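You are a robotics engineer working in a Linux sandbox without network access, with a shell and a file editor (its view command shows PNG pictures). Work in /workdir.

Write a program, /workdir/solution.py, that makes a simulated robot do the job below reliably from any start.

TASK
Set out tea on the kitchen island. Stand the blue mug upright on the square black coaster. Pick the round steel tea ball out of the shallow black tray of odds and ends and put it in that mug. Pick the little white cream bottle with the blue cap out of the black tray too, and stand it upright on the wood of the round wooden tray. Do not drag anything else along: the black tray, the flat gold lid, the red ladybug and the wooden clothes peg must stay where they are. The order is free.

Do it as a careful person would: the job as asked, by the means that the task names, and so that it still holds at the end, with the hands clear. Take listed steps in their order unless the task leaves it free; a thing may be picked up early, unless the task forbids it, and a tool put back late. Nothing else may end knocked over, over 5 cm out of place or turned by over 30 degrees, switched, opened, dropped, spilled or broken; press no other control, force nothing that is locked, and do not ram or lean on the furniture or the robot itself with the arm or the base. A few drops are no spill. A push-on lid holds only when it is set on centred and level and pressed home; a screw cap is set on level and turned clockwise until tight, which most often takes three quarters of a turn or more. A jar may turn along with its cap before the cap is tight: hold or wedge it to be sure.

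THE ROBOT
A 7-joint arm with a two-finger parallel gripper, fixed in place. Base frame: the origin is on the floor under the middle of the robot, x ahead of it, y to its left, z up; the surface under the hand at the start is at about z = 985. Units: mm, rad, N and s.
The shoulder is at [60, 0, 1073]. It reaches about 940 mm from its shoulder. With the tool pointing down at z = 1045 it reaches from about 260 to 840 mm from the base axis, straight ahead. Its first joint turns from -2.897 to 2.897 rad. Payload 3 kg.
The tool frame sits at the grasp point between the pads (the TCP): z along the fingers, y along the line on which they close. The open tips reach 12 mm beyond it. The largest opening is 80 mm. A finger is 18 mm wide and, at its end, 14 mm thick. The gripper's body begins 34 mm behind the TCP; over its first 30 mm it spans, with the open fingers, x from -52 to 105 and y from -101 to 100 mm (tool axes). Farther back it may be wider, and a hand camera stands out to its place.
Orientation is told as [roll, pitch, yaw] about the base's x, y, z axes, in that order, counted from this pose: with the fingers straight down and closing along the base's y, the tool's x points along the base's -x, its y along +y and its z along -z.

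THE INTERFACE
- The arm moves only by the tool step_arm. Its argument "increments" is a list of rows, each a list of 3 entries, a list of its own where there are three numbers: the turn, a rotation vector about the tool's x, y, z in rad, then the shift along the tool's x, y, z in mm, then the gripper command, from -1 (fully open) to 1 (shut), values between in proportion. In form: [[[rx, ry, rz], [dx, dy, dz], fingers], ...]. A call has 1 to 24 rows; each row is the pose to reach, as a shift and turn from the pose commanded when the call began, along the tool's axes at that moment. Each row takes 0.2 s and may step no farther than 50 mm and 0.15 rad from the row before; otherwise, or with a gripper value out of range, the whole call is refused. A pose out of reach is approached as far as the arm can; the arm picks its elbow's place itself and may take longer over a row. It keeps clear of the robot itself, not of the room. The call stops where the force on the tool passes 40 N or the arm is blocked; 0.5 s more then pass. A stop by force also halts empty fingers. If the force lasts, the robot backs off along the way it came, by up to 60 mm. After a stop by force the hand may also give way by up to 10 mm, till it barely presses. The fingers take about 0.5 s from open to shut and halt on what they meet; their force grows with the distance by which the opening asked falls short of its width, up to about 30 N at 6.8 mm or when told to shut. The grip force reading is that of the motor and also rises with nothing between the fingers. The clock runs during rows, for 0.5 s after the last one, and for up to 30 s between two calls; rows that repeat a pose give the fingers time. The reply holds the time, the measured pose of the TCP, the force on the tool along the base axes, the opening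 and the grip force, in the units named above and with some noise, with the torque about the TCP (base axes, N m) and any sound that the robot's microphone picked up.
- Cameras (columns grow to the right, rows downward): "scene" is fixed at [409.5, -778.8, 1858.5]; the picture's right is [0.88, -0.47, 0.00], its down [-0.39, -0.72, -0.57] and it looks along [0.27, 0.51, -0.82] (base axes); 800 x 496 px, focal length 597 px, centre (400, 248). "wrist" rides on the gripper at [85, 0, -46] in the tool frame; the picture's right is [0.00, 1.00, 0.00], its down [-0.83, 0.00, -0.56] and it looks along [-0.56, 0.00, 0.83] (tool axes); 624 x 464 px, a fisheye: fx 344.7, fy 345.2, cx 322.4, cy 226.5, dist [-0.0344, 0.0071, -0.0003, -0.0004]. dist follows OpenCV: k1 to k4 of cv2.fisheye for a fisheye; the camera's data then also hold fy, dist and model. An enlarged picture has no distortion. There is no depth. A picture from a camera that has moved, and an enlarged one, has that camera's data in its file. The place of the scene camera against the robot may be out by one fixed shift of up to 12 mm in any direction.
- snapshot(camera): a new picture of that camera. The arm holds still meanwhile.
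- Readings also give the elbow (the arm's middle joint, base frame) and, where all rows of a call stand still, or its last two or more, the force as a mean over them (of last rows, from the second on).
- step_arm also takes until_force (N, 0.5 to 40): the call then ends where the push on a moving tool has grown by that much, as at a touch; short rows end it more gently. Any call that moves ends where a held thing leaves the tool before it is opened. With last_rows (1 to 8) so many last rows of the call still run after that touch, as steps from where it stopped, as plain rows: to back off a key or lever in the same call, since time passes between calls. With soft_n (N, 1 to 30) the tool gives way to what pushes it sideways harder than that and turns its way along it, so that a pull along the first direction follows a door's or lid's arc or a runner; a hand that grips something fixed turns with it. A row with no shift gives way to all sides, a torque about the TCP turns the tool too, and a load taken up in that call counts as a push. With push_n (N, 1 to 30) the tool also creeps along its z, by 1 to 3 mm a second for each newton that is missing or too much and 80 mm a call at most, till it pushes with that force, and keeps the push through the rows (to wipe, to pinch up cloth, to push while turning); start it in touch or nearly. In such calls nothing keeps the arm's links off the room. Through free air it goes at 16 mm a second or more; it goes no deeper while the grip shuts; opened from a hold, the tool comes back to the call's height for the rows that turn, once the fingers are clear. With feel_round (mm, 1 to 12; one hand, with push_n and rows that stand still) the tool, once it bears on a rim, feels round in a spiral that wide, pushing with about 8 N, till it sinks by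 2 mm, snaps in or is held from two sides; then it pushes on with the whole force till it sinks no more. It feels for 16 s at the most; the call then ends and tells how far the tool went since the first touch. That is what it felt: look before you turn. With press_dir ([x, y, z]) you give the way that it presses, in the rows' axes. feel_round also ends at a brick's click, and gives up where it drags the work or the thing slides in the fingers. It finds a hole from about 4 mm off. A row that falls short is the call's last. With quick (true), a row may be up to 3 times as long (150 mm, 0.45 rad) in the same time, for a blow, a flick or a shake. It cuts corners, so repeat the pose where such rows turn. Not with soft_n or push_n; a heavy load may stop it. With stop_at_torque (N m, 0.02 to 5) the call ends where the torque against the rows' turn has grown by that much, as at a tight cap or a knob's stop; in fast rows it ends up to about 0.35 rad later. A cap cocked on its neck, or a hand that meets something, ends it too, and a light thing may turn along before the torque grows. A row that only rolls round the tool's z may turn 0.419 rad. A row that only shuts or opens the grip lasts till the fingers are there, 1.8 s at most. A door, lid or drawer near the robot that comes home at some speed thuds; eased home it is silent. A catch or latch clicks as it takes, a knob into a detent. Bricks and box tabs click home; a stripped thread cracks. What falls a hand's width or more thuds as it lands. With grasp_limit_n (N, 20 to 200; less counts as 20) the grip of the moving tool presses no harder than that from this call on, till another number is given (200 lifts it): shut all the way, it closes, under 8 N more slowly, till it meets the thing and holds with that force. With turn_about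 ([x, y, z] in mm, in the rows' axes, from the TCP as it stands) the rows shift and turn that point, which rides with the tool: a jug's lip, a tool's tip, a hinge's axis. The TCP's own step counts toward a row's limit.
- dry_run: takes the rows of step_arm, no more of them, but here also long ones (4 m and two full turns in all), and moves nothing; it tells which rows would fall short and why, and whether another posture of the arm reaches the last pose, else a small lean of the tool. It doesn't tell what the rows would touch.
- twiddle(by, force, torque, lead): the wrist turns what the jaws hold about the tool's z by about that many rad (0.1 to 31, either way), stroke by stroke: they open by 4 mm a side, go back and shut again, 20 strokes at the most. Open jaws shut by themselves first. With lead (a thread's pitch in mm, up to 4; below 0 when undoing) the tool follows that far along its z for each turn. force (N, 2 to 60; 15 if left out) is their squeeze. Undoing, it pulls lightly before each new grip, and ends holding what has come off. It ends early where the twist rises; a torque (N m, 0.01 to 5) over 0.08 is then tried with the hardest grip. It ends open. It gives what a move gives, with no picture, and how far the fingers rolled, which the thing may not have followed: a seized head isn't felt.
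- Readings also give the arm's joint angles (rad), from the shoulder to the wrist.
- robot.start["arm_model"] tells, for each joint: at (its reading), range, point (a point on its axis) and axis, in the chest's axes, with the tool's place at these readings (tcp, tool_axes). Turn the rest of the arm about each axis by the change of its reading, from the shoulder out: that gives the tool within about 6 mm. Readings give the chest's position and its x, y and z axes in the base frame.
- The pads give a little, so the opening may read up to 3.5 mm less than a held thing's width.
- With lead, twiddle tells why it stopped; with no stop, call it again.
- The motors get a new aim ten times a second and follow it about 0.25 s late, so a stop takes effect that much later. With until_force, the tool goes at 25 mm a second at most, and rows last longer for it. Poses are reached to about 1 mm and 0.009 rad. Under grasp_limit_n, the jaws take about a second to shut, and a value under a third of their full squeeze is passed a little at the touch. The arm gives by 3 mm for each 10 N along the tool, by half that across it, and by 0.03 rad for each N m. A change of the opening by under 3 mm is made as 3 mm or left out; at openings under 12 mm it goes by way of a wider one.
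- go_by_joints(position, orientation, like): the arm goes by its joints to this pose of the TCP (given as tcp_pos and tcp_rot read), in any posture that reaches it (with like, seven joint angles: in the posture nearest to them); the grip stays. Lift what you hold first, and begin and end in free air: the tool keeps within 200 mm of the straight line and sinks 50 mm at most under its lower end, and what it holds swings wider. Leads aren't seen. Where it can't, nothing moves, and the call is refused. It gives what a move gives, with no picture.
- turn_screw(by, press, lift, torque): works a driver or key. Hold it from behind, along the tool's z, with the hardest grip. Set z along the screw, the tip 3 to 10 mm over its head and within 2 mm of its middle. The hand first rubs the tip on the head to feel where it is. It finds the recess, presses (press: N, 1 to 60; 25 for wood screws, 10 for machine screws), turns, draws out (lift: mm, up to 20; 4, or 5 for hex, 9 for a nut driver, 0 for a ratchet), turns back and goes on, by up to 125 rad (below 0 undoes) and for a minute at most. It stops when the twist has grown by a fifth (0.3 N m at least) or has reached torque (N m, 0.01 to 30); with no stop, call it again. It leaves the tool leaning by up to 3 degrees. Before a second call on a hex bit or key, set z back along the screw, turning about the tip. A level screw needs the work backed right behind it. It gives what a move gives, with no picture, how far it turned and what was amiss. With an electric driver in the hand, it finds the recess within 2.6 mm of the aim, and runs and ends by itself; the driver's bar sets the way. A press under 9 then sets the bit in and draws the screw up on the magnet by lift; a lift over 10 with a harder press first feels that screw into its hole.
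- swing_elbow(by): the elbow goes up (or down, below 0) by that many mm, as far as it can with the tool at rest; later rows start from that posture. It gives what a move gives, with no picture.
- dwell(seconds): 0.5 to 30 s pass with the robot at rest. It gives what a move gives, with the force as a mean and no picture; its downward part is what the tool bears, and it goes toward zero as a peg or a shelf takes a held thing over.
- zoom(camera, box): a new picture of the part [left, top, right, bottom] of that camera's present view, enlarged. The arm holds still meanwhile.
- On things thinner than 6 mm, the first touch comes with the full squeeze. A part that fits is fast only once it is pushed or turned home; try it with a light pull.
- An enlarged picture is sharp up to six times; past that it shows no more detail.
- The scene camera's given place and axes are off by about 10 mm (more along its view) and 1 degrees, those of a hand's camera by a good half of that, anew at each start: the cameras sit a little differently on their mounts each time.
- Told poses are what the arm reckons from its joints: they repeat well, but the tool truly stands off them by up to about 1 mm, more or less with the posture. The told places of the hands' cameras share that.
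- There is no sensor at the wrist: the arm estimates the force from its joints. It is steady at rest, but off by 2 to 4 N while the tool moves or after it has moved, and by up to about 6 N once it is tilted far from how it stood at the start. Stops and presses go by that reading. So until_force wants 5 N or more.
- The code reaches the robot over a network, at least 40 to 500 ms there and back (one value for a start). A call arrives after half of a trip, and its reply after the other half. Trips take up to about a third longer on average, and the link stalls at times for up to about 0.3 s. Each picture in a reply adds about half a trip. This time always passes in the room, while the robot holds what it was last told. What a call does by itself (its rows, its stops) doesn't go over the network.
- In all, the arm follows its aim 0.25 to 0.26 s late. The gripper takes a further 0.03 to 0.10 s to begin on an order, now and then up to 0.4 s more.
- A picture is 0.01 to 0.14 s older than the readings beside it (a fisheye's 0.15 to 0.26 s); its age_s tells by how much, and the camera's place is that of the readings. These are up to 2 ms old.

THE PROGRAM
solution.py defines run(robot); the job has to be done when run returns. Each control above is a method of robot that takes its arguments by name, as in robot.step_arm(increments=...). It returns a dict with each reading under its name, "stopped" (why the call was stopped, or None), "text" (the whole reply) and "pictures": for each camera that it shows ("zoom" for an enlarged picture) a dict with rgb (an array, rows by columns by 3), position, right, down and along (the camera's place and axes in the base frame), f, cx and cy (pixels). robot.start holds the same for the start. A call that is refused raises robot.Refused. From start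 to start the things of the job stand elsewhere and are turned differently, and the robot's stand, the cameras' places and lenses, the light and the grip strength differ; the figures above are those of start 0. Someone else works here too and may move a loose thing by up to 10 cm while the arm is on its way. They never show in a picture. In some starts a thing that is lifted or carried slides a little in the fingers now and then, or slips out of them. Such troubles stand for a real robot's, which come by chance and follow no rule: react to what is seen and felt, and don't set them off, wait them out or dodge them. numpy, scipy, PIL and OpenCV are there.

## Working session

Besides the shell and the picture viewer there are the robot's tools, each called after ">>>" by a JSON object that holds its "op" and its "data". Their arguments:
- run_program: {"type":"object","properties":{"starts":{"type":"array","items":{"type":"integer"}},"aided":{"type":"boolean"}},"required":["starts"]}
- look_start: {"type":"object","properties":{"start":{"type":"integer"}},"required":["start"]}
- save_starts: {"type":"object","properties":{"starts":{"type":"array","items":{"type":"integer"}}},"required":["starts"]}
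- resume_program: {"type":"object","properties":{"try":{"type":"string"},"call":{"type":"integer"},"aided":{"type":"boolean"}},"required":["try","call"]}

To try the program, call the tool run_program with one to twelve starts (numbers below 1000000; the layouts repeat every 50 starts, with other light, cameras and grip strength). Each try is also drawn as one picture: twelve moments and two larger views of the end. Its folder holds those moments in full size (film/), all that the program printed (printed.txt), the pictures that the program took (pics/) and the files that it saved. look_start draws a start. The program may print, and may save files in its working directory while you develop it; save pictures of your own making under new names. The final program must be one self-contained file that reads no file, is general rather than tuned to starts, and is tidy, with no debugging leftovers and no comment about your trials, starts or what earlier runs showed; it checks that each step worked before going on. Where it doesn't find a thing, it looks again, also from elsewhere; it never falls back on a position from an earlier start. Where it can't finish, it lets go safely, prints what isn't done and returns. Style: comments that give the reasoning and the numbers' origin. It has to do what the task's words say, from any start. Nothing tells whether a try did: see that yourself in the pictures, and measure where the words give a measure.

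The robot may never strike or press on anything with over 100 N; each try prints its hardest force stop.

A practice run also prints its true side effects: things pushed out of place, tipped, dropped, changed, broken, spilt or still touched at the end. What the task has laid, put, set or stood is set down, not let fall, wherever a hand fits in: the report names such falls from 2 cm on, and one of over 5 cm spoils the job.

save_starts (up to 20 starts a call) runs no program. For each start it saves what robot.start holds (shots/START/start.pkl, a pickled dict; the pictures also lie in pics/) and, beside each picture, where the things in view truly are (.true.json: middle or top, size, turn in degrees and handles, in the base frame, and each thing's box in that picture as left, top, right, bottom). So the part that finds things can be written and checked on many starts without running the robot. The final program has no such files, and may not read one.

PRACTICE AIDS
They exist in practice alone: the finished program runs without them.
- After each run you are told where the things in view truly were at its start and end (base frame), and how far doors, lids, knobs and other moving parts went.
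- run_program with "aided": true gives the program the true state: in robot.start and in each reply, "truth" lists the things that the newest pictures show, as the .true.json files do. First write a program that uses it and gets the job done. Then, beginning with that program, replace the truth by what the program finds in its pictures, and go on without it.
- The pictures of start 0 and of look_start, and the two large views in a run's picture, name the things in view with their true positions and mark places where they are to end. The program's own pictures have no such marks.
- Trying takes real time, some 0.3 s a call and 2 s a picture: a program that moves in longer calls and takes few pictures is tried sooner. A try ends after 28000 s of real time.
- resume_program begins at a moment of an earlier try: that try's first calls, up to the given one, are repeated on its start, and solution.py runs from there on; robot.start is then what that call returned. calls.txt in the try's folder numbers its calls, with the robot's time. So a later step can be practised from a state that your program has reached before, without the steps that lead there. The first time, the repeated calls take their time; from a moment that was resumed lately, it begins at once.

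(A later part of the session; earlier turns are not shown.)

```bash
cd /workdir; ls; wc -l src/*; cat src/c_move.py
```

```text
build.sh
dev
pics
runs
shots
solution.py
src
start0
   81 src/a_head.py
  324 src/b_see.py
  242 src/c_move.py
  616 src/d_job.py
   37 src/x1.py
   29 src/x2.py
   69 src/z_dev.py
 1398 total
# ---------------------------------------------------------------------------------------------- the arm

# From the task's description of the robot and the joint axes of its arm model.
SHOULDER = np.array([60.0, 0.0, 1073.0])
UPPER_ARM, FOREARM, FOREARM_CRANK = 326.6, 392.8, 0.212
WRIST_BACK, WRIST_SIDE = 207.4, 88.0        # from the TCP back along the tool, then across to the wrist joint
CAMERA = np.array([85.0, 0.0, -46.0])
YAWS = circle(36)
AMPLE_ROOM, LEAST_ROOM = 15.0, 3.0      # on the way; places are known to some 2 mm, and the arm cuts corners

# The mast on the robot's stand and the box on its top (x, y, radius, bottom, top), measured in scene pictures.
MAST = [(-150, 180, 40, 0, 1430), (-120, 180, 110, 1420, 1650)]

# Balls (x, y, z, radius) in the tool frame that cover the gripper's body, its camera and the wrist.
HAND = np.array([(0, y, -52, 18) for y in np.linspace(-84, 84, 11)]
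                + [(x, y, z, 20) for x in (-11, 11) for z in (-76, -98) for y in np.linspace(-82, 82, 7)]
                + [(-41, 0, -54, 18), (-41, 0, -70, 18), (93, 0, -64, 26), (55, 0, -88, 16), (0, 75, -125, 18),
                   (-42, -42, -135, 32), (-60, -60, -135, 24)]
                + [(0, 0, z, 50) for z in (-135, -175, -215, -240)], float)
NOTHING = np.zeros((0, 4))


def fingers(opening):
    """Balls that cover the tips (18 x 14 mm, to 12 mm beyond the TCP) and the knuckles above them."""
    tip = [(x, opening / 2 + y, 9, 3) for x in (-6.5, 0, 6.5) for y in (2.5, 12)] + [(0, opening / 2 + 16, -16, 11)]
    return np.vstack([tip, np.array(tip) * [1, -1, 1, 1]])


def tool_axes(poses):
    return Rotation.from_euler("xyz", poses[..., 3:]).as_matrix() @ np.diag([-1.0, 1.0, -1.0])


def pose_at(point, yaw, lean=0.0, roll=0.0):
    """Poses whose fingers lean toward the direction `yaw`, away from the camera.

    The yaw is unwrapped round the middle of the last joint's range, 45 degrees past the way the arm points,
    so that a plain blend of two poses never winds that joint through its stop.
    """
    x, y, z, yaw, lean, roll = np.broadcast_arrays(*np.moveaxis(np.asarray(point, float), -1, 0), yaw, lean, roll)
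    middle = np.arctan2(y, x - SHOULDER[0]) + np.pi / 4
    return np.stack([x, y, z, roll, -lean, middle + wrap(yaw - middle)], -1)


def shifted(poses, shift):
    return np.concatenate([poses[..., :3] + shift, poses[..., 3:]], -1)


def backed_off(poses, distance=20):
    """Drawn back along the fingers and raised by 40 mm."""
    return shifted(poses, 40 * UP - distance * tool_axes(poses)[..., 2])


def in_hand(balls, pose):
    """Balls given in the base frame, as they ride in the tool frame once gripped at `pose`."""
    return np.c_[(balls[:, :3] - pose[:3]) @ tool_axes(pose), balls[:, 3]]


def riding(balls, poses):
    return poses[:, None, :3] + np.einsum("nij,kj->nki", tool_axes(poses), balls[:, :3])


def arm_shape(poses):
    """Balls along the arm in its elbow-up posture (centres, radii), and how far it is from its limits (mm)."""
    axes = tool_axes(poses)
    along = axes[:, :, 2]
    hub = poses[:, :3] - WRIST_BACK * along
    forearm = unit(hub - SHOULDER)
    for _ in range(4):      # the wrist's offset and the forearm's direction depend on each other
        link = unit(forearm - dot(forearm, along) * along)
        wrist = hub - WRIST_SIDE * link
        span, out = np.linalg.norm(wrist - SHOULDER, axis=1, keepdims=True), unit(wrist - SHOULDER)
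        up = unit(UP - out[:, 2:] * out)
        drop = np.arccos(np.clip((span ** 2 + FOREARM ** 2 - UPPER_ARM ** 2) / (2 * span * FOREARM), -1, 1))
        forearm = np.cos(drop + FOREARM_CRANK) * out - np.sin(drop + FOREARM_CRANK) * up
    elbow = wrist - FOREARM * (np.cos(drop) * out - np.sin(drop) * up)
    bend = np.arccos(np.clip(dot(forearm, along), -1, 1))
    twist = wrap(np.arctan2(dot(link, axes[:, :, 1]), -dot(link, axes[:, :, 0])) + np.pi / 4)
    left = unit(np.cross(forearm, along))
    centres = np.stack([wrist, wrist + 85 * left, wrist + 85 * left - 80 * forearm,
                        wrist + 60 * left - 160 * forearm, wrist - 240 * forearm, elbow], 1)
    radii = np.array([58, 48, 45, 50, 60, 80])
    # The stretched arm spans 719 mm. Near the last two joints' stops, or with a straight wrist, the robot would
    # swing its elbow down toward the island; a hundredth of a radian counts as a millimetre. It dodges its own
    # mast by itself, which gains it some 45 mm.
    slack = np.min([2 * (714 - span), span - 260, 100 * (bend - 0.25), 100 * (2.9 - bend),
                    100 * (2.62 - np.abs(twist)), 2 * (clearance(centres, radii, MAST)[:, None] + 45)], 0)
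    return centres, radii, slack[:, 0]


def clearance(centres, radii, obstacles):
    """The least gap between sets of balls and upright cylinders (x, y, radius, bottom, top)."""
    least = np.full(centres.shape[:-1], np.inf)
    for x, y, radius, bottom, top in obstacles:
        across = np.hypot(centres[..., 0] - x, centres[..., 1] - y) - radius
        over = np.maximum(centres[..., 2] - top, bottom - centres[..., 2])
        gap = np.hypot(np.maximum(across, 0), np.maximum(over, 0)) + np.minimum(np.maximum(across, over), 0)
        least = np.minimum(least, gap)
    return (least - radii).min(-1)


def room(poses, obstacles, load=NOTHING):
    """The margin at each pose, in mm, to the obstacles and to the arm's limits; below 0 it can't be taken."""
    balls = np.vstack([HAND, load])
    centres, radii, slack = arm_shape(poses)
    return np.min([slack, clearance(centres, radii, obstacles),
                   clearance(riding(balls, poses), balls[:, 3], obstacles)], 0)


def length(a, b):
    """How far the hand goes between two poses; its rim is some 100 mm from the TCP."""
    return np.linalg.norm((b - a)[..., :3], axis=-1) + 100 * np.linalg.norm((b - a)[..., 3:], axis=-1)


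def rows_through(poses, step):
    """Poses along straight legs, at most `step` mm and 0.12 rad apart (a row may turn by 0.15)."""
    legs = []
    for a, b in zip(poses, poses[1:]):
        count = int(np.ceil(max(1, np.linalg.norm((b - a)[:3]) / step, np.abs(b - a)[3:].sum() / 0.12)))
        legs.append(np.linspace(a, b, count + 1)[1:])
    return np.vstack(legs)


def least_room(starts, ends, obstacles, load):
    """The least margin along each of the straight legs."""
    starts, ends = np.broadcast_arrays(np.atleast_2d(starts), ends)
    poses = np.linspace(starts, ends, 3 + int(length(starts, ends).max() / 20), axis=1)
    return room(poses.reshape(-1, 6), obstacles, load).reshape(len(starts), -1).min(1)


def ways_out(pose, obstacles, load, keep_lean):
    """Poses that the hand can go to straight from this one, and the margin on the way to each.

    It rises, and draws back toward the shoulder or along its fingers. As the pose itself may be in a tight spot,
    a way that gets no tighter counts as free.
    """
    inward = np.arctan2(*(SHOULDER - pose[:3])[1::-1])
    rise, back, angle, straighten = combinations(
        [0, 40, 90, 160, 260], [0, 60, 130, 220], [inward, inward - 0.9, inward + 0.9, pose[5] + np.pi],
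        [0] if keep_lean else [0, 1])
    poses = shifted(np.tile(pose, (len(rise), 1)), rise[:, None] * UP + back[:, None] * heading(angle))
    poses[:, 3:5] *= 1 - straighten[:, None]
    poses = np.unique(poses, axis=0)
    margins, tight = least_room(pose, poses, obstacles, load), room(pose[None], obstacles, load)[0] - 2
    passable = margins >= min(LEAST_ROOM, tight)
    return poses[passable], np.where(margins >= tight, AMPLE_ROOM, np.minimum(margins, AMPLE_ROOM))[passable]


def route(start, goal, obstacles, load, keep_lean):
    """Corners of a short and roomy way to the goal, or None. `keep_lean` is for a load that has to stay upright.

    The hand gets clear at either end first, and turns on the leg between the two.
    """
    (outs, out_room), (ins, in_room) = (ways_out(end, obstacles, load, keep_lean) for end in (start, goal))
    i, j = combinations(range(len(outs)), range(len(ins)))
    outs, ins, end_room = outs[i], ins[j], np.minimum(out_room[i], in_room[j])
    order = np.argsort(length(start, outs) + length(outs, ins) + length(ins, goal) - 50 * end_room)
    order = order[np.unique(np.geomspace(1, len(order), 900).astype(int)) - 1]      # all short ways, few long ones
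    best, way = LEAST_ROOM, None
    for batch in np.array_split(order, len(order) // 20 + 1):
        margins = np.minimum(least_room(outs[batch], ins[batch], obstacles, load), end_room[batch])
        if margins.max() > best:
            best, way = margins.max(), [outs[batch[margins.argmax()]], ins[batch[margins.argmax()]], goal]
        if best == AMPLE_ROOM:
            break
    return way


def level_route(start, goal, obstacles, load):
    """Corners of a way that goes round things instead of over them, or None."""
    corners = around((start + goal) / 2, 320, 40)
    margins = np.minimum(least_room(start, corners, obstacles, load), least_room(corners, goal, obstacles, load))
    best = np.argmax(np.minimum(margins, AMPLE_ROOM) - 0.03 * (length(start, corners) + length(corners, goal)))
    return [corners[best], goal] if margins[best] > LEAST_ROOM else None


class Arm:
    """Moves to poses of the base frame. Each call starts from the measured pose, so that no error adds up."""

    def __init__(self, robot):
        self.robot = robot
        self.opening = 80.0
        self.take(robot.start)

    def take(self, readings):
        self.readings = readings
        roll, pitch, yaw = readings["tcp_rot"]
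        self.pose = pose_at(readings["tcp_pos"], yaw, -pitch, roll)
        self.width = readings["gripper_width"]

    def send(self, rows, **options):
        """Run the rows; gives why the robot stopped, or None."""
        for first in range(0, len(rows), 24):
            part, axes = rows[first:first + 24], tool_axes(self.pose)
            turns = Rotation.from_matrix(axes.T @ tool_axes(part)).as_rotvec()
            shifts = (part[:, :3] - self.pose[:3]) @ axes
            grip = 1 - self.opening / 40
            self.take(self.robot.step_arm(
                increments=[[turn.tolist(), shift.tolist(), grip] for turn, shift in zip(turns, shifts)], **options))
            if self.readings["stopped"]:
                return self.readings["stopped"]
            miss = self.pose - part[-1]
            if np.linalg.norm(miss[:3]) > 6 or np.abs(wrap(miss[3:])).max() > 0.05:
                raise Trouble("the arm fell short of its aim")
        return None

    def move(self, *goals, step=40):
        """Move through free air. The last pose is repeated, as the arm and its pictures lag by 0.25 s each."""
        stopped = self.send(rows_through([self.pose, *goals, goals[-1]], step))
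        if stopped:
            raise Trouble(f"the arm was stopped: {stopped}")

    def raise_elbow(self):
        """Left to itself the elbow drifts sideways and down, out of the posture that arm_shape reckons with."""
        if self.readings["elbow"][2] < arm_shape(self.pose[None])[0][0, -1, 2] - 15:
            self.take(self.robot.swing_elbow(by=200))

    def feel(self, goal, force):
        """Move slowly toward the goal; True if something was touched on the way.

        The force reading wanders by 2 to 4 N in motion, so a touch counts only if it comes again at the same
        place after the tool has drawn back a little.
        """
        touch, back = None, 3 * unit((self.pose - goal)[:3])
        for _ in range(5):
            stopped = self.send(rows_through([self.pose, goal], 3), until_force=force)
            if not stopped:
                return False
            if "left the tool" in stopped:
                raise Trouble(f"the arm was stopped: {stopped}")
            if touch is not None and np.linalg.norm(self.pose[:3] - touch) < 1.5:
                break
            touch = self.pose[:3]
            self.move(shifted(self.pose, back))
        return True

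    def grip(self, opening):
        """Set the fingers and give them the 0.6 s that they need; gives the width that they then have."""
        self.opening = opening
        self.send(np.tile(self.pose, (3, 1)))
        return self.width
```

```bash
cd /workdir; cat src/d_job.py
```

```text
# ---------------------------------------------------------------------------------------------- the job

FLOWER_TOP = WOOD + 330
CAP_GRIP = BOTTLE_HEIGHT - 17       # low on the cap, with the tips beside the neck, so that a slide loses nothing
CAP_OPENING = 56                    # 20 mm to spare on each side of the cap
BALL_GRIP = 7       # the TCP above the ball's middle: the tips pass its equator by 5 mm and stay over the floor
LIFT, HOVER = 42, 30                # the black tray's wall is 21 mm high, the coaster 8
SKIM = 20           # the mug's height over what it crosses: less than the fingers reach into it
RIM_OPENING = 26    # 11 mm to spare on each side of the mug's wall


def mug_balls(mug):
    """Balls that cover the mug, for keeping it clear of things while it is carried."""
    rings = [np.c_[mug[:3] + (MUG_RADIUS - r) * heading(circle(8)) + z * UP, np.full(8, r + 1)]
             for z, r in ((8, 8), (35, 16), (72, 16))]
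    return np.vstack(rings + [np.r_[mug[:3] + 65 * heading(mug[3]) + z * UP, 16] for z in (37, 67)])


def bottle_balls(bottle):
    """They reach 5 mm under its foot; with the usual margin, that leaves room for a slide of 20 mm."""
    return np.array([[*(bottle[:3] + z * UP), BOTTLE_RADIUS] for z in (BOTTLE_RADIUS - 5, 33, 54, 75)])


def rim_grip(foot, yaw, lean, side):
    """Poses that pinch the mug's wall, with the mug on the hand's right (side 1) or left (side -1).

    The mug's weight levers against the pinch, so the fingers reach in as deep as they can: to 4 mm short of
    where the gripper's body meets the rim, which a leaning hand does sooner.
    """
    depth = np.interp(abs(lean), np.radians([0, 20, 34, 52]), [28, 23, 16, 5])
    wall = foot[..., :3] + (MUG_RADIUS - 2) * side * heading(yaw + np.pi / 2) - 3 * np.sin(lean) * heading(yaw)
    return pose_at(wall + (MUG_HEIGHT - depth) * UP, yaw, lean)


def carried(place, grip, pose):
    """Where an upright thing that was gripped at its place is once the hand has gone on to `pose`."""
    foot = pose[:3] + tool_axes(pose) @ tool_axes(grip).T @ (place[:3] - grip[:3])
    return np.r_[foot, place[3] + pose[5] - grip[5]]


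def room_to_grip(poses, lift, obstacles, opening):
    """The least margin at the poses, with the thing lifted, and with the hand backed off."""
    stages = poses, shifted(poses, lift * UP), backed_off(poses)
    return np.min([room(stage, obstacles, fingers(opening)) for stage in stages], 0)


class Job:
    def __init__(self, robot):
        self.robot, self.arm = robot, Arm(robot)
        self.mount = np.zeros(6)
        self.casts = [colour_cast(robot.start["pictures"]["wrist"]["rgb"])]
        self.at = {}                # the places of the things, as last seen
        self.vase_doubt = 90.0      # how far off a first sight of the vase, with no calibration, may be
        self.held = None            # the name of the thing in the fingers
        self.load = NOTHING         # its balls in the tool frame
        self.origin = None          # the pose and the opening with which it was picked up
        self.ball_rides = False     # whether the ball has gone into the mug, and so goes where that goes
        self.regrips_left = 3       # so that a misread picture can't keep the mug from its place for good

    # What is known of the room.

    def level(self, points):
        """The height of what a thing would stand on at points [x, y]."""
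        z = np.full(len(points), ISLAND)
        if "tray" in self.at:
            z[self.inside("tray", TRAY_SIZE, points)] = TRAY_FLOOR
        if "wood" in self.at:
            z[apart(points, self.at["wood"]) < WOOD_RADIUS] = WOOD
        return z

    def level_or_coaster(self, points):
        z = self.level(points)
        if "coaster" in self.at:
            z[self.inside("coaster", COASTER_SIDE, points)] = self.at["coaster"][2] + COASTER_THICKNESS
        return z

    def inside(self, name, size, points):
        place = self.at[name]
        own_axes = heading(place[3] + np.array([0, np.pi / 2]))[:, :2]
        return (np.abs((points[:, :2] - place[:2]) @ own_axes.T) < size / 2).all(1)

    def standing_things(self, *but):
        """Upright cylinders (x, y, radius, bottom, top) round everything tall."""
        doubt = self.vase_doubt
        shapes = {"vase": [(0, 40 + doubt, 0, 182), (0, 60 + doubt, 182, 219), (0, 85 + doubt, 209, 330)],
                  "candle": [(0, 46, 0, 96)],
                  "bottle": [(0, BOTTLE_RADIUS, 0, BOTTLE_HEIGHT)],
                  "mug": [(0, MUG_RADIUS, 0, MUG_HEIGHT), (55, 12, 0, 82), (70, 12, 0, 82)]}
        return [(*(place[:3] + out * heading(place[3]))[:2], radius, place[2] + bottom, place[2] + top)
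                for name, place in self.at.items() if name not in but
                for out, radius, bottom, top in shapes.get(name, [])]

    def obstacles(self, *but):
        flat = [(0, 0, 3000, 0, ISLAND)]
        if "wood" in self.at:
            flat.append((*self.at["wood"][:2], WOOD_RADIUS, 0, WOOD))
        if "coaster" in self.at:
            coaster = self.at["coaster"]
            flat.append((*coaster[:2], COASTER_SIDE / np.sqrt(2), 0, coaster[2] + COASTER_THICKNESS))
        if "tray" in self.at and "tray" not in but:
            tray = self.at["tray"]
            flat += [(*(tray[:3] + out * heading(tray[3]))[:2], 85, 0, TRAY_RIM) for out in (-55, 0, 55)]
        if "vase" not in self.at:       # the flowers may be anywhere that the hand could meet them
            flat.append((*(SHOULDER[:2] + 1000 * unit(self.arm.pose[:2] - SHOULDER[:2])), 700, 0, FLOWER_TOP))
        return flat + self.standing_things(*but)

    def low_things(self):
        """What the finger tips could meet in the black tray: its floor, its walls and the ladybug's dome."""
        tray = self.at["tray"]
        half = TRAY_SIZE / 2 + 2
        wall = [(x, y) for x in np.linspace(-half[0], half[0], 55) for y in (-half[1], half[1])]
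        wall += [(x, y) for x in (-half[0], half[0]) for y in np.linspace(-half[1], half[1], 32)]
        low = [(*(tray[:3] + x * heading(tray[3]) + y * heading(tray[3] + np.pi / 2))[:2], 4, 0, TRAY_RIM + 1)
               for x, y in wall]
        low.append((*tray[:2], 125, 0, TRAY_FLOOR))
        if "ladybug" in self.at:
            low += [(*self.at["ladybug"][:2], r, 0, TRAY_FLOOR + z) for r, z in ((22, 9), (16, 15), (9, 19))]
        return low

    # Going and looking.

    def burden(self):
        return np.vstack([fingers(self.arm.opening), self.load])

    def travel(self, *goals):
        """Go to the first of the goals to which there is a way."""
        if not self.held:
            self.arm.raise_elbow()
        for goal in goals:
            way = route(self.arm.pose, goal, self.obstacles(self.held), self.burden(), self.held in ("bottle", "mug"))
            if way is not None:
                return self.arm.move(*way, step=30 if self.held == "mug" else 42)
        raise Stuck("no free way for the arm")

    def withdraw(self):
        """Take the hand well clear of everything."""
        bearings, yaws = combinations(np.linspace(-1.4, 1.4, 15), YAWS)
        poses = pose_at(SHOULDER + 400 * heading(bearings) + 200 * UP, yaws)
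        worth = np.minimum(room(poses, self.obstacles()), 100) - 0.05 * length(self.arm.pose, poses)
        self.travel(poses[worth.argmax()])

    def turning(self, poses):
        return np.abs(poses[:, 5] - self.arm.pose[5])

    def snapshot(self):
        picture = self.robot.snapshot(camera="wrist")["pictures"]["wrist"]
        if len(self.casts) < 7:         # from the survey's wide views; close ones are filled by one colour
            self.casts.append(colour_cast(picture["rgb"]))
        return View(picture, np.median(self.casts, 0), self.mount)

    def look_at(self, point, distance, yaw=None, slant=0.0, but=()):
        """A picture of the point from that distance, `slant` off the vertical and with the hand near `yaw`.

        The picture is free of the fingers from 0 to 45 degrees off the tool's axis; the point goes near the
        middle of that. Room for the arm and a clear line of sight come before the wishes.
        """
        yaws, leans, dips, distances = combinations(
            YAWS, np.radians(np.arange(-30, 41, 10)), np.radians([18, 28]), distance * np.array([1, 1.3]))
        axes = tool_axes(pose_at(point, yaws, leans))
        sight = np.cos(dips)[:, None] * axes[:, :, 2] - np.sin(dips)[:, None] * axes[:, :, 0]
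        poses = pose_at(point - distances[:, None] * sight - axes @ CAMERA, yaws, leans)
        margin = room(poses, self.obstacles(self.held), self.burden())
        share = np.linspace(0.2, 1, 9)
        cone = point - (distances[:, None] * share)[..., None] * sight[:, None]
        blocked = np.maximum(-clearance(cone, 50 * (1 - share), self.standing_things(*but)), 0)
        cost = (40 * np.abs(np.arccos(np.minimum(-sight[:, 2], 1)) - slant) + 25 * (distances / distance - 1)
                + (3 * self.turning(poses) if yaw is None else 25 * np.abs(wrap(yaws - yaw)))
                + 0.7 * blocked - np.minimum(margin, 30))
        order = np.argsort(cost)
        self.travel(*poses[order[margin[order] >= 12][:50:10]])
        return self.snapshot()

    def middle(self, name):
        return self.at[name][:3] + LOOKS[name].height * UP

    def note(self, views, name, near, radius, level):
        """Keep the thing's place if it is found."""
        place = find(views, name, near, radius, level)
        if place is not None:
            self.at[name] = place
        return place is not None

    def sight(self, view, name, radius, enough=None):
        """Search near the thing's last place and note the new one; gives how far it lies off, or None."""
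        last, level = self.at[name], self.level_or_coaster
        if name == "coaster":       # the mug may stand on it
            level = self.level
            view.hide(self.standing_things("vase"))
        place = find([view], name, last, radius, level, enough)
        if place is None:
            return None
        if name == "mug":
            place[3] = last[3]
        self.at[name] = place
        return apart(place, last)

    def locate(self, name):
        """Look at a thing from close above; where it isn't, look from farther off and from other sides."""
        misses = 0
        for _ in range(9):
            if misses == 0:
                view = self.look_at(self.middle(name), 210, but=[name])
            else:
                view = self.look_at(self.middle(name), 220 + 50 * misses, self.arm.pose[5] + 2, 0.3, but=[name])
            off = self.sight(view, name, 130 + 70 * misses)
            if off is not None and off < 25 and misses == 0:
                return view
            misses = misses + 1 if off is None else 0
            if misses > 5:
                break
        raise Stuck(f"the {name} is not to be seen")

    def locate_mug(self):
        views = [self.locate("mug")]
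        while (direction := handle_direction(views, self.at["mug"])) is None:
            if len(views) == 4:
                raise Stuck("the mug's handle is not to be seen")
            views.append(self.look_at(self.middle("mug"), 250, self.arm.pose[5] + 2, 0.4, but=["mug"]))
        self.at["mug"][3] = direction
        return views[0]

    def confirm(self, name, tolerance):
        """A last look from where the hand is: someone may have moved the thing meanwhile. The view is not the
        best, so a poor match will do if it is at the right place."""
        last = self.at[name]
        off = self.sight(self.snapshot(), name, 120, 0.4)
        if off is None or off > tolerance:
            raise Trouble(f"the {name} is no longer where it was")
        self.at[name] = last        # the look from above was the more exact one

    # The survey.

    def first_sights(self, pictures, wanted):
        """Rough places from uncalibrated pictures, each from the picture that shows the thing best."""
        views = [View(picture, colour_cast(picture["rgb"]), np.zeros(6)) for picture in pictures.values()]
        for name, level in wanted.items():
            if name not in self.at:
                sights = [(match(view, LOOKS[name], place), place) for view in views
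                          if (place := find([view], name, SHOULDER, 1100, level)) is not None]
                if sights:
                    self.at[name] = max(sights, key=lambda sight: sight[0])[1]

    def find_roughly(self, pictures):
        """Find the lid (for the black tray), the vase (for the wooden one) and the mug."""
        wanted = {"lid": TRAY_FLOOR, "vase": WOOD, "mug": ISLAND}
        self.first_sights(pictures, wanted)
        ahead = np.arctan2(*(np.array(self.robot.start["tcp_pos"]) - SHOULDER)[1::-1])
        for turn in (0, 0.6, -0.6, 1.2, -1.2):      # a sweep from above the flowers, which also clears the scene
            if wanted.keys() <= self.at.keys():
                return
            self.travel(pose_at(np.r_[SHOULDER[:2], FLOWER_TOP + 90] + 400 * heading(ahead + turn), ahead + turn))
            self.first_sights({camera: self.robot.snapshot(camera=camera)["pictures"][camera]
                               for camera in ("wrist", "scene")}, wanted)
        if missing := wanted.keys() - self.at.keys():
            raise Trouble(f"not to be seen: {', '.join(sorted(missing))}")

    def survey_black_tray(self):
        """Look at it from four sides, calibrate the hand camera on its things, and measure the tray."""
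        ahead = np.arctan2(*(self.middle("lid") - SHOULDER)[1::-1])
        views = [self.look_at(self.middle("lid"), 340, ahead - np.pi / 2)]
        marks = {"lid": find(views, "lid", self.at["lid"], 120, TRAY_FLOOR)}
        tray = None if marks["lid"] is None else find(views, "tray", marks["lid"], 100, ISLAND)
        if tray is None:
            raise Trouble("the black tray is not where it seemed to be")
        marks["bottle"] = find(views, "bottle", tray, 130, TRAY_FLOOR)
        marks["flange"] = find(views, "flange", tray, 110, TRAY_FLOOR)
        marks["mug"] = find(views, "mug", self.at["mug"], 80, ISLAND)
        for quarter, slant in enumerate((0.4, 0.1, 0.4)):
            views.append(self.look_at(tray[:3] + 50 * UP, 250, ahead + quarter * np.pi / 2, slant))
            if marks["bottle"] is None:
                marks["bottle"] = find(views[-1:], "bottle", tray, 200, TRAY_FLOOR)
        marks = {name: place for name, place in marks.items() if place is not None}
        calibrate(views, marks)
        middle = np.r_[tray[:2], TRAY_FLOOR, 0]     # where to begin looking for what was missed so far
        self.at.update(tray=tray, bottle=marks.get("bottle", middle), ball=marks.get("flange", middle.copy()))
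        self.note(views, "tray", tray, 40, ISLAND)
        self.note(views, "ladybug", tray, 110, TRAY_FLOOR)

    def survey_wooden_tray(self):
        """Measure the wooden tray and what is on it, adding views from other sides until all has been seen.

        The first view is from far and low, as the hand may not come near the flowers before the vase is known,
< truncated lines 283-334 >
        if self.arm.width < 2:
            raise Trouble(f"the {self.held} slipped out of the fingers")

    def set_down(self, pose, opening):
        """Lower the held thing until it stands, as it may have slid in the fingers, and let go."""
        self.check_hold()
        if not self.arm.feel(shifted(pose, -14 * UP), 7 if self.held == "mug" else 5):
            raise Trouble(f"nothing bears the {self.held} here")
        self.let_go(opening)

    def let_go(self, opening):
        self.arm.grip(opening)
        self.held, self.load = None, NOTHING
        self.arm.move(backed_off(self.arm.pose), step=15)

    def rise(self, z):
        """Go up to that height, drawing the arm in as far as its reach calls for."""
        if z > self.arm.pose[2]:
            inward = unit((SHOULDER - self.arm.pose[:3]) * [1, 1, 0])
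            poses = np.array([shifted(self.arm.pose, (z - self.arm.pose[2]) * UP + d * inward) for d in range(0, 200, 10)])
            self.arm.move(poses[np.argmax(arm_shape(poses)[2] > 4)], step=20)

    def recover(self):
        """After trouble: put back what is still held, note where a lost thing fell, and get the hand clear."""
        if self.held and self.arm.grip(0) > 2:
            grip, opening = self.origin
            with suppress(Trouble):         # with no way back, it is set down right here
                self.travel(shifted(grip, LIFT * UP))
            with suppress(Trouble):
                self.arm.feel(shifted(self.arm.pose, (grip[2] - 14 - self.arm.pose[2]) * UP), 6)
            self.note_load()
            self.let_go(opening)
        elif self.held:
            self.note_load()
            self.held, self.load = None, NOTHING
        self.rise(min(self.arm.pose[2] + 50, WOOD + BOTTLE_HEIGHT + 40))

    def note_load(self):
        self.at[self.held][:2] = riding(self.load, self.arm.pose[None])[0].mean(0)[:2]

    def first_carriable(self, name, plans, balls):
        """The best of the plans (worth, grip, pose to set down at) along which the thing can be carried."""
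        for _, pick, put in sorted(plans, key=lambda plan: -plan[0]):
            load = np.vstack([fingers(0), in_hand(balls, pick)])
            if route(shifted(pick, LIFT * UP), shifted(put, HOVER * UP), self.obstacles(name), load, True):
                return pick, put
        raise Stuck(f"no way to bring the {name} to its place")

    # The bottle.

    def bottle_is_set(self):
        self.locate("bottle")
        bottle = self.at["bottle"]
        on_wood = apart(bottle, self.at["wood"]) < WOOD_RADIUS - BOTTLE_RADIUS
        return on_wood and not self.inside("coaster", COASTER_SIDE + 2 * BOTTLE_RADIUS, bottle[None])[0]

    def free_spots(self):
        """Spots on the bare wood for the bottle, and their worth: well inside, and out of the mug's way."""
        spots = patch(self.at["wood"], WOOD_RADIUS - BOTTLE_RADIUS - 18, 10)
        spots = spots[apart(spots, self.at["coaster"]) > COASTER_SIDE / np.sqrt(2) + BOTTLE_RADIUS + 15]
        feet = np.c_[spots, np.full(len(spots), WOOD)]
        gaps = clearance(feet[:, None] + 40 * UP, BOTTLE_RADIUS, self.standing_things("bottle"))
        feet, gaps = feet[gaps > 15], gaps[gaps > 15]
        worth = 0.2 * np.minimum(gaps, 40) - 0.4 * np.maximum(apart(feet, self.at["wood"]), 100)
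        with suppress(Stuck):
            pick, put = self.plan_mug("bottle")
            path = rows_through([shifted(pick, 60 * UP), shifted(put, SKIM * UP), put, backed_off(put)], 30)
            balls = np.vstack([HAND, in_hand(mug_balls(self.at["mug"]), pick)])
            for index, (x, y, _) in enumerate(feet):
                gap = clearance(riding(balls, path), balls[:, 3], [(x, y, BOTTLE_RADIUS, 0, WOOD + BOTTLE_HEIGHT)])
                worth[index] += 0.6 * min(gap.min(), 35)
        return feet, worth

    def plan_bottle(self):
        """The grip on the cap and the pose for setting down. They share one lean, so the bottle stays upright."""
        obstacles, (feet, comfort) = self.obstacles("bottle"), self.free_spots()
        spot, yaws = combinations(np.arange(len(feet)), YAWS[::2])
        plans = []
        for lean in np.radians([0, 12, 24, 35, 45, 55, 65]):
            picks = pose_at(self.at["bottle"][:3] + CAP_GRIP * UP, YAWS, lean)
            puts = pose_at(feet[spot] + CAP_GRIP * UP, yaws, lean)
            pick_room, put_room = (room_to_grip(poses, LIFT, obstacles, CAP_OPENING) for poses in (picks, puts))
            # Turning takes time, and the bottle is safest when it is not long in the air.
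            worth = (np.minimum(pick_room, 30)[:, None] + np.minimum(put_room, 30) - 100 * (put_room < 10)
                     + comfort[spot] - 25 * lean - 4 * np.abs(picks[:, None, 5] - puts[:, 5]))
            i, j = np.unravel_index(worth.argmax(), worth.shape)
            if min(pick_room[i], put_room[j]) > 5:
                plans.append((worth[i, j], picks[i], puts[j]))
        return self.first_carriable("bottle", plans, bottle_balls(self.at["bottle"]))

    def set_bottle(self):
        pick, put = self.plan_bottle()
        self.arm.opening = CAP_OPENING
        self.travel(shifted(pick, 50 * UP))
        self.confirm("bottle", 5)
        self.pick_up("bottle", pick, (12, 24), bottle_balls(self.at["bottle"]))
        self.travel(shifted(put, HOVER * UP))
        self.set_down(put, 46)
        self.at["bottle"] = np.r_[put[:2], WOOD, 0]

    # The tea ball.

    def ball_is_in(self):
        view, mug = self.locate_mug(), self.at["mug"]
        if self.ball_rides or apart(self.at["ball"], mug) < MUG_RADIUS:
            self.at["ball"][:2] = mug[:2]
            self.ball_rides = holds_ball(view, mug) or holds_ball(
                self.look_at(self.middle("mug"), 210, self.arm.pose[5] + 2, but=["mug"]), mug)
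        if not self.ball_rides:
            self.locate("ball")
            self.ball_rides = apart(self.at["ball"], mug) < MUG_RADIUS
        return self.ball_rides

    def plan_ball(self):
        """The grip on the ball and the opening to come with. In a corner, a roll lifts one tip over the wall."""
        overs, ease = self.over_mug()
        centre, obstacles, low = self.middle("ball"), self.obstacles("tray"), self.low_things()
        yaws, leans, rolls = combinations(YAWS, np.radians([0, 18, 34]), np.radians([0, -20, 20]))
        poses = pose_at(centre, yaws, leans, rolls)
        poses = shifted(poses, -BALL_GRIP * tool_axes(poses)[:, :, 2])
        margin = np.minimum(room(poses, obstacles), room(backed_off(poses), obstacles))
        onward = np.max(ease - 8 * np.abs(poses[:, None, 5] - overs[:, 5]), 1)      # little turning with the ball
        plans = []
        for opening in (56, 51, 47):        # the flange is 43 mm across
            tips = clearance(riding(fingers(opening), poses), fingers(opening)[:, 3], low + obstacles)
            worth = (6 * np.minimum(tips, 7) + 1.2 * opening + np.minimum(margin, 25) - 100 * (margin < 5)
                     + onward - 20 * leans - 25 * np.abs(rolls))
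            i = worth.argmax()
            if margin[i] >= 5 and tips[i] > -2:
                plans.append((worth[i], poses[i], opening))
        if not plans:
            raise Stuck("no way to get the fingers round the ball")
        return max(plans, key=lambda plan: plan[0])[1:]

    def over_mug(self):
        """Poses that hold the ball 20 mm clear over the mug's mouth, and their worth: upright is best."""
        yaws, leans = combinations(YAWS, np.radians(np.arange(0, 46, 5)))
        poses = pose_at(self.middle("mug") + (BALL_RADIUS + 20) * UP, yaws, leans)
        poses = shifted(poses, -(BALL_GRIP + 1) * tool_axes(poses)[:, :, 2])
        margin = np.minimum(room(poses, self.obstacles()), room(shifted(poses, -55 * UP), self.obstacles("mug")))
        if margin.max() < 5:
            raise Stuck("no way to reach over the mug")
        return poses[margin >= 5], (np.minimum(margin, 20) - 50 * leans)[margin >= 5]

    def put_ball_in(self):
        pick, self.arm.opening = self.plan_ball()
        self.travel(shifted(pick, -55 * tool_axes(pick)[:, 2]))
        self.confirm("ball", 5)
        self.pick_up("ball", pick, (32, 45), np.array([[*self.middle("ball"), BALL_RADIUS + 2]]))
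        for _ in range(4):      # the mug may have been moved meanwhile; the ball hides a part of its rim
            overs, ease = self.over_mug()
            self.travel(over := overs[np.argmax(ease - 8 * self.turning(overs))])
            off = self.sight(self.snapshot(), "mug", 40, 0.45)
            if off is not None and off < 8:
                break
            self.locate_mug()
        else:
            raise Trouble("the mug does not stay put")
        self.check_hold()
        # The fingers fit into the mouth up to their knuckles; from there the ball has to be let go.
        if self.arm.feel(shifted(over, -66 * UP), 5):
            self.arm.move(shifted(self.arm.pose, 2 * UP))
        self.check_hold()
        if self.arm.pose[2] > self.middle("mug")[2] + 20:
            raise Trouble("the ball does not go into the mug")
        for opening in (45, 50, 56):        # no wider than it takes, or the fingers push on the mug
            self.arm.grip(opening)
            if self.arm.grip(26) < 31:
                break
        self.held, self.load, self.ball_rides = None, NOTHING, True
        self.arm.move(over, step=15)

    # The mug.

    def mug_is_set(self):
        if apart(self.at["mug"], self.at["coaster"]) > 2 * MUG_RADIUS:
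            return False
        self.locate("mug")
        for turn in (0, 1.5, 1.5):      # under the mug only about one side of the coaster shows
            view = self.look_at(self.middle("coaster"), 280, self.arm.pose[5] + turn, 0.6, but=["mug"])
            if self.sight(view, "coaster", 90, 0.45) is not None:
                break
        else:
            self.locate("coaster")
        return apart(self.at["mug"], self.at["coaster"]) < 8        # its whole foot, 74 mm across, is on it

    def plan_mug(self, *but):
        """The grip on the rim and the pose for setting down. They share lean and side, but not the yaw."""
        mug, obstacles = self.at["mug"], self.obstacles("mug", *but)
        goal = self.at["coaster"][:3] + COASTER_THICKNESS * UP
        handle_there = goal + 70 * heading(mug[3] + YAWS - YAWS[:, None]) + 50 * UP     # [pick's yaw, put's yaw]
        handle_room = clearance(handle_there[:, :, None], 12, self.standing_things("mug", *but))
        plans = []
        for side, lean in zip(*combinations([1, -1], np.radians([0, 10, 20, 27, 34, 40, 46, 52, -10, -20, -30]))):
            # Held by one side of its rim, the mug hangs with its foot some 3 mm toward that side.
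            picks = rim_grip(mug, YAWS, lean, side)
            puts = rim_grip(goal - 3 * side * heading(YAWS + np.pi / 2), YAWS, lean, side)
            pick_room = room_to_grip(picks, LIFT, obstacles, RIM_OPENING)
            put_room = room_to_grip(puts, SKIM, obstacles, RIM_OPENING)
            # The outer finger needs a good 30 degrees between itself and the handle.
            pick_room = np.minimum(pick_room, 100 * (np.abs(wrap(YAWS + side * np.pi / 2 - mug[3])) - 0.55))
            margin = np.minimum(np.minimum(pick_room[:, None], put_room), handle_room)
            # Once there is ample room, the least lean is best, as it gives the deepest grip.
            spare = np.minimum(pick_room, 50)[:, None] + np.minimum(put_room, 50)
            worth = (np.minimum(margin, AMPLE_ROOM) + 0.03 * spare - 35 * lean ** 2
                     - 1.5 * np.abs(picks[:, None, 5] - puts[:, 5]))
            i, j = np.unravel_index(worth.argmax(), worth.shape)
            if margin[i, j] > 2:
                plans.append((worth[i, j], picks[i], puts[j]))
        return self.first_carriable("mug", plans, mug_balls(mug))

    def skim_to_wood(self, put):
        """Carry the mug low over the island to the edge of the wooden tray, where there is such a way.

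        Should it slide on the way, it then comes to stand before it is out of the fingers.
        """
        obstacles, stops = self.obstacles("mug"), around(np.r_[put[:2], self.arm.pose[2], put[3:]], 200, 10)
        margins = room(stops, obstacles, self.burden())
        stop = stops[np.argmin(apart(stops, put) - 20 * np.minimum(margins, AMPLE_ROOM))]
        if way := level_route(self.arm.pose, stop, obstacles, self.burden()):
            self.arm.move(*way, step=30)

    def set_mug(self):
        if apart(self.at["mug"], self.at["coaster"]) > 2 * MUG_RADIUS:
            self.locate("coaster")
        self.locate_mug()
        mug, (pick, put) = self.at["mug"], self.plan_mug()
        self.arm.opening = RIM_OPENING
        self.travel(backed_off(pick))
        self.confirm("mug", 8)
        self.pick_up("mug", pick, (2, 11), mug_balls(mug), SKIM)
        if mug[2] == ISLAND:
            self.skim_to_wood(put)
        self.check_hold()
        if self.regrips_left and sag(self.snapshot(), carried(mug, pick, self.arm.pose)) > 6:   # under 4 if well held
            print("The mug has slid in the fingers; taking it anew.")
            self.regrips_left -= 1
            put = np.r_[self.arm.pose[:2], pick[2], self.arm.pose[3:]]
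        else:
            self.travel(shifted(put, SKIM * UP))
        self.set_down(put, RIM_OPENING)
        self.at["mug"] = carried(mug, pick, put)

    # The whole.

    def achieve(self, is_done, act):
        """Look, and act until a look shows the step done. A slip or a moved thing only costs another try."""
        for _ in range(12):
            try:
                if is_done():
                    return True
                act()
            except (Trouble, self.robot.Refused) as trouble:
                print(f"Trouble: {trouble}")
                self.recover()
                if isinstance(trouble, Stuck):
                    break
        return False


def run(robot):
    job = Job(robot)
    steps = {"the bottle on the wooden tray": (job.bottle_is_set, job.set_bottle),
             "the tea ball in the mug": (job.ball_is_in, job.put_ball_in),
             "the mug on the coaster": (job.mug_is_set, job.set_mug)}
    done = dict.fromkeys(steps, False)
    try:
        job.survey()
        # A later round checks that all still holds, and takes up what had no way before the others were done.
        for later in (False, True, True):
            for what, (is_done, act) in steps.items():
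                done[what] = job.achieve(is_done, act)
            if later and all(done.values()):
                break
    except (Trouble, robot.Refused) as trouble:
        print(f"Stopping: {trouble}")
    with suppress(Trouble, robot.Refused):
        if job.held:
            job.recover()
        job.withdraw()
    undone = [what for what in steps if not done[what]]
    print(f"Not done: {'; '.join(undone)}." if undone else "Tea is set out.")
```

```bash
cd /workdir; sed -n 278,338p src/d_job.py; cat src/z_dev.py; cat build.sh
```

```text
    def survey_wooden_tray(self):
        """Measure the wooden tray and what is on it, adding views from other sides until all has been seen.

        The first view is from far and low, as the hand may not come near the flowers before the vase is known,
        and from above they hide it.
        """
        views, yaw = [], None
        for _ in range(7):
            if self.vase_doubt:
                views.append(self.look_at(self.middle("vase"), 430, yaw, 0.9, but=["vase"]))
            else:
                views.append(self.look_at(self.at.get("wood", self.at["vase"])[:3] + 40 * UP, 340, yaw, 0.45))
            yaw = self.arm.pose[5] + 1.3
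            if not self.note(views, "vase", self.at["vase"], 40 + self.vase_doubt, WOOD):
                continue
            self.vase_doubt = 0.0
            if not self.note(views, "wood", self.at["vase"], WOOD_RADIUS - 30, ISLAND):
                continue
            self.note(views, "candle", self.at["wood"], WOOD_RADIUS - 30, WOOD)
            self.note(views[-1:], "coaster", self.at["wood"], WOOD_RADIUS + 100, self.level)
            if len(views) >= 3 and {"candle", "coaster"} <= self.at.keys():
                return
        if missing := {"wood", "coaster"} - self.at.keys():
            raise Trouble(f"not to be seen: {', '.join(sorted(missing))}")

    def survey(self):
        pictures = self.robot.start["pictures"]
        for tries_left in (2, 1, 0):
            try:
                self.find_roughly(pictures)
                self.survey_black_tray()
                self.survey_wooden_tray()
                self.locate_mug()
                return
            except Trouble as trouble:
                if not tries_left:
                    raise
                print(f"Surveying again: {trouble}")
                self.at, self.vase_doubt, pictures = {}, 90.0, {}
                self.rise(FLOWER_TOP + 60)

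    # Taking and leaving.

    def pick_up(self, name, grip, widths, load, lift=LIFT):
        """From just above `grip`: reach down, shut the fingers, check the width that they hold, and lift."""
        opening = self.arm.opening
        if self.arm.feel(grip, 8) and np.linalg.norm((self.arm.pose - grip)[:3]) > 4:
            raise Trouble(f"the fingers met something on their way to the {name}")
        if not widths[0] < self.arm.grip(0) < widths[1]:
            self.arm.grip(opening)
            raise Trouble(f"the fingers did not close on the {name}")
        self.held, self.load, self.origin = name, in_hand(load, grip), (grip, opening)
        self.arm.move(shifted(grip, lift * UP), step=12)
        self.check_hold()

    def check_hold(self):
        if self.arm.width < 2:
            raise Trouble(f"the {self.held} slipped out of the fingers")

    def set_down(self, pose, opening):


_run = run
def run(robot):
    import sys, pickle, time, traceback, inspect
    sys.stdout = open("out.txt", "w", buffering=1)
    log = []; T = {}; moves = []
    N = {'mug':'mug','slate coaster':'coaster','tea ball':'ball','miniature bottle':'bottle','canning lid':'lid','ladybug magnet':'ladybug','black drip tray':'tray','wooden turntable tray':'wood','orange vase':'vase','jar candle':'candle','clothes peg':'peg'}
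    def upd(r):
        for o in r.get('truth') or []:
            n = N.get(o['name'])
            if not n: continue
            y = np.radians(o['yaw']); c = np.array(o['centre'][:2], float)
            if n == 'mug': c -= 19.5*np.array([np.cos(y), np.sin(y)])
            q = np.r_[c, o['centre'][2]-20 if n == 'ball' else o['foot_top_z'][0], y, o['tilt']]
            if n in T and np.linalg.norm(q[:3]-T[n][:3]) > 4: print('   ~', n, (q-T[n])[:3].round(), 'z', q[2], 'tilt', o['tilt'])
            T[n] = q
    upd(robot.start)
    class R:
        Refused = robot.Refused; start = robot.start
        def __getattr__(s, k): return getattr(robot, k)
        def snapshot(s, camera):
            r = robot.snapshot(camera=camera); upd(r)
            tag = '<'.join(f.function for f in inspect.stack()[2:5])
            log.append((tag, r['pictures'][camera], dict(T), J[0].mount.copy(), np.median(J[0].casts, 0), {k: v.copy() for k, v in J[0].at.items()}))
            print('#%d' % (len(log)-1), tag, J[0].arm.pose[:3].round(), np.degrees(J[0].arm.pose[3:]).round(), 't', J[0].arm.readings['time_s'])
            return r
        def step_arm(s, **k):
            p0 = J[0].arm.pose.copy(); r = robot.step_arm(**k); moves.append((p0, k, {a: b for a, b in r.items() if a not in ('pictures', 'truth')}))
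            if 'short' in r['text'] or 'reach' in r['text']: print('    TEXT', r['text'][:900].replace('\n', ' | '))
            if r['stopped'] or not np.any([i[1] for i in k['increments']]): print('    arm', r['tcp_pos'], 'w', r['gripper_width'], 'F', r['ft_force'], (r['stopped'] or '')[:60])
            return r
    J = []; init = Job.__init__
    def init2(s, r): J.append(s); init(s, r)
    Job.__init__ = init2
    keep = {k: getattr(Job, k) for k in ('pick_up', 'set_down', 'check_hold')}; G = {}
    def rel(s, tag):
        if not robot.start.get('truth'): return
        r = robot.snapshot(camera='wrist'); n = s.held
        o = [o for o in r['truth'] if N.get(o['name']) == n]
        log.append((tag, r['pictures']['wrist'], dict(T), s.mount.copy(), np.median(s.casts, 0), {k: v.copy() for k, v in s.at.items()}))
        if not o: print('REL #%d' % (len(log)-1), n, tag, 'unseen', s.arm.width); return
        d = (np.array(o[0]['centre']) - s.arm.pose[:3]) @ tool_axes(s.arm.pose)
        print('REL #%d' % (len(log)-1), n, tag, 'lean %.0f w %.1f' % (-np.degrees(s.arm.pose[4]), s.arm.width), (d - G['d']).round(), 'tilt', o[0]['tilt'])
    def pu(s, name, grip, *a):
        if name in T:
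            c = T[name][:3] + {'mug': 46, 'bottle': 62.5, 'ball': 20}[name] * UP + (name == 'mug') * 19.5 * heading(T[name][3]); G['d'] = (c - grip[:3]) @ tool_axes(grip)
        keep['pick_up'](s, name, grip, *a); rel(s, 'lifted')
    def sd(s, *a): rel(s, 'hover'); keep['set_down'](s, *a)
    Job.pick_up, Job.set_down = pu, sd
    _find = find
    def find2(views, name, around, radius, level, enough=None):
        if inspect.stack()[1].function == 'calibrate': return _find(views, name, around, radius, level, enough)
        q = _find(views, name, around, radius, level, -9)
        if q is None: print('    find', name, 'not in view'); return None
        sc = max([match(v, LOOKS[name], q) for v in views if v.shows(q[:3]+LOOKS[name].height*UP)[0]] or [0]); ok = sc >= (enough or LOOKS[name].enough)
        print('    find', name, '%.2f' % sc, 'err %s' % (q-T[name][:4])[:3].round(1) if name in T else q[:3].round(), '' if ok else 'NO')
        return q if ok else None
    globals()['find'] = find2
    _hd = handle_direction
    def hd(v, m):
        h = _hd(v, m); print('    handle', h if h is None or 'mug' not in T else np.degrees(wrap(h-T['mug'][3])).round()); return h
    globals()['handle_direction'] = hd
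    t0 = time.process_time()
    try: globals().get('experiment', _run)(R())
    except Exception: traceback.print_exc(file=sys.stdout)
    finally:
        Job.__init__ = init; [setattr(Job, k, v) for k, v in keep.items()]; globals().update(find=_find, handle_direction=_hd)
    print('cpu', round(time.process_time()-t0), 'mount', J[0].mount.round(3)); pickle.dump(log, open('log.pkl', 'wb')); pickle.dump(moves, open('moves.pkl', 'wb'))
#!/bin/sh
cd /workdir/src; cat a_head.py b_see.py c_move.py d_job.py $@ > ../solution.py; python -m pyflakes ../solution.py 2>/dev/null; python -c "import ast;ast.parse(open('/workdir/solution.py').read())"; wc -l ../solution.py
```

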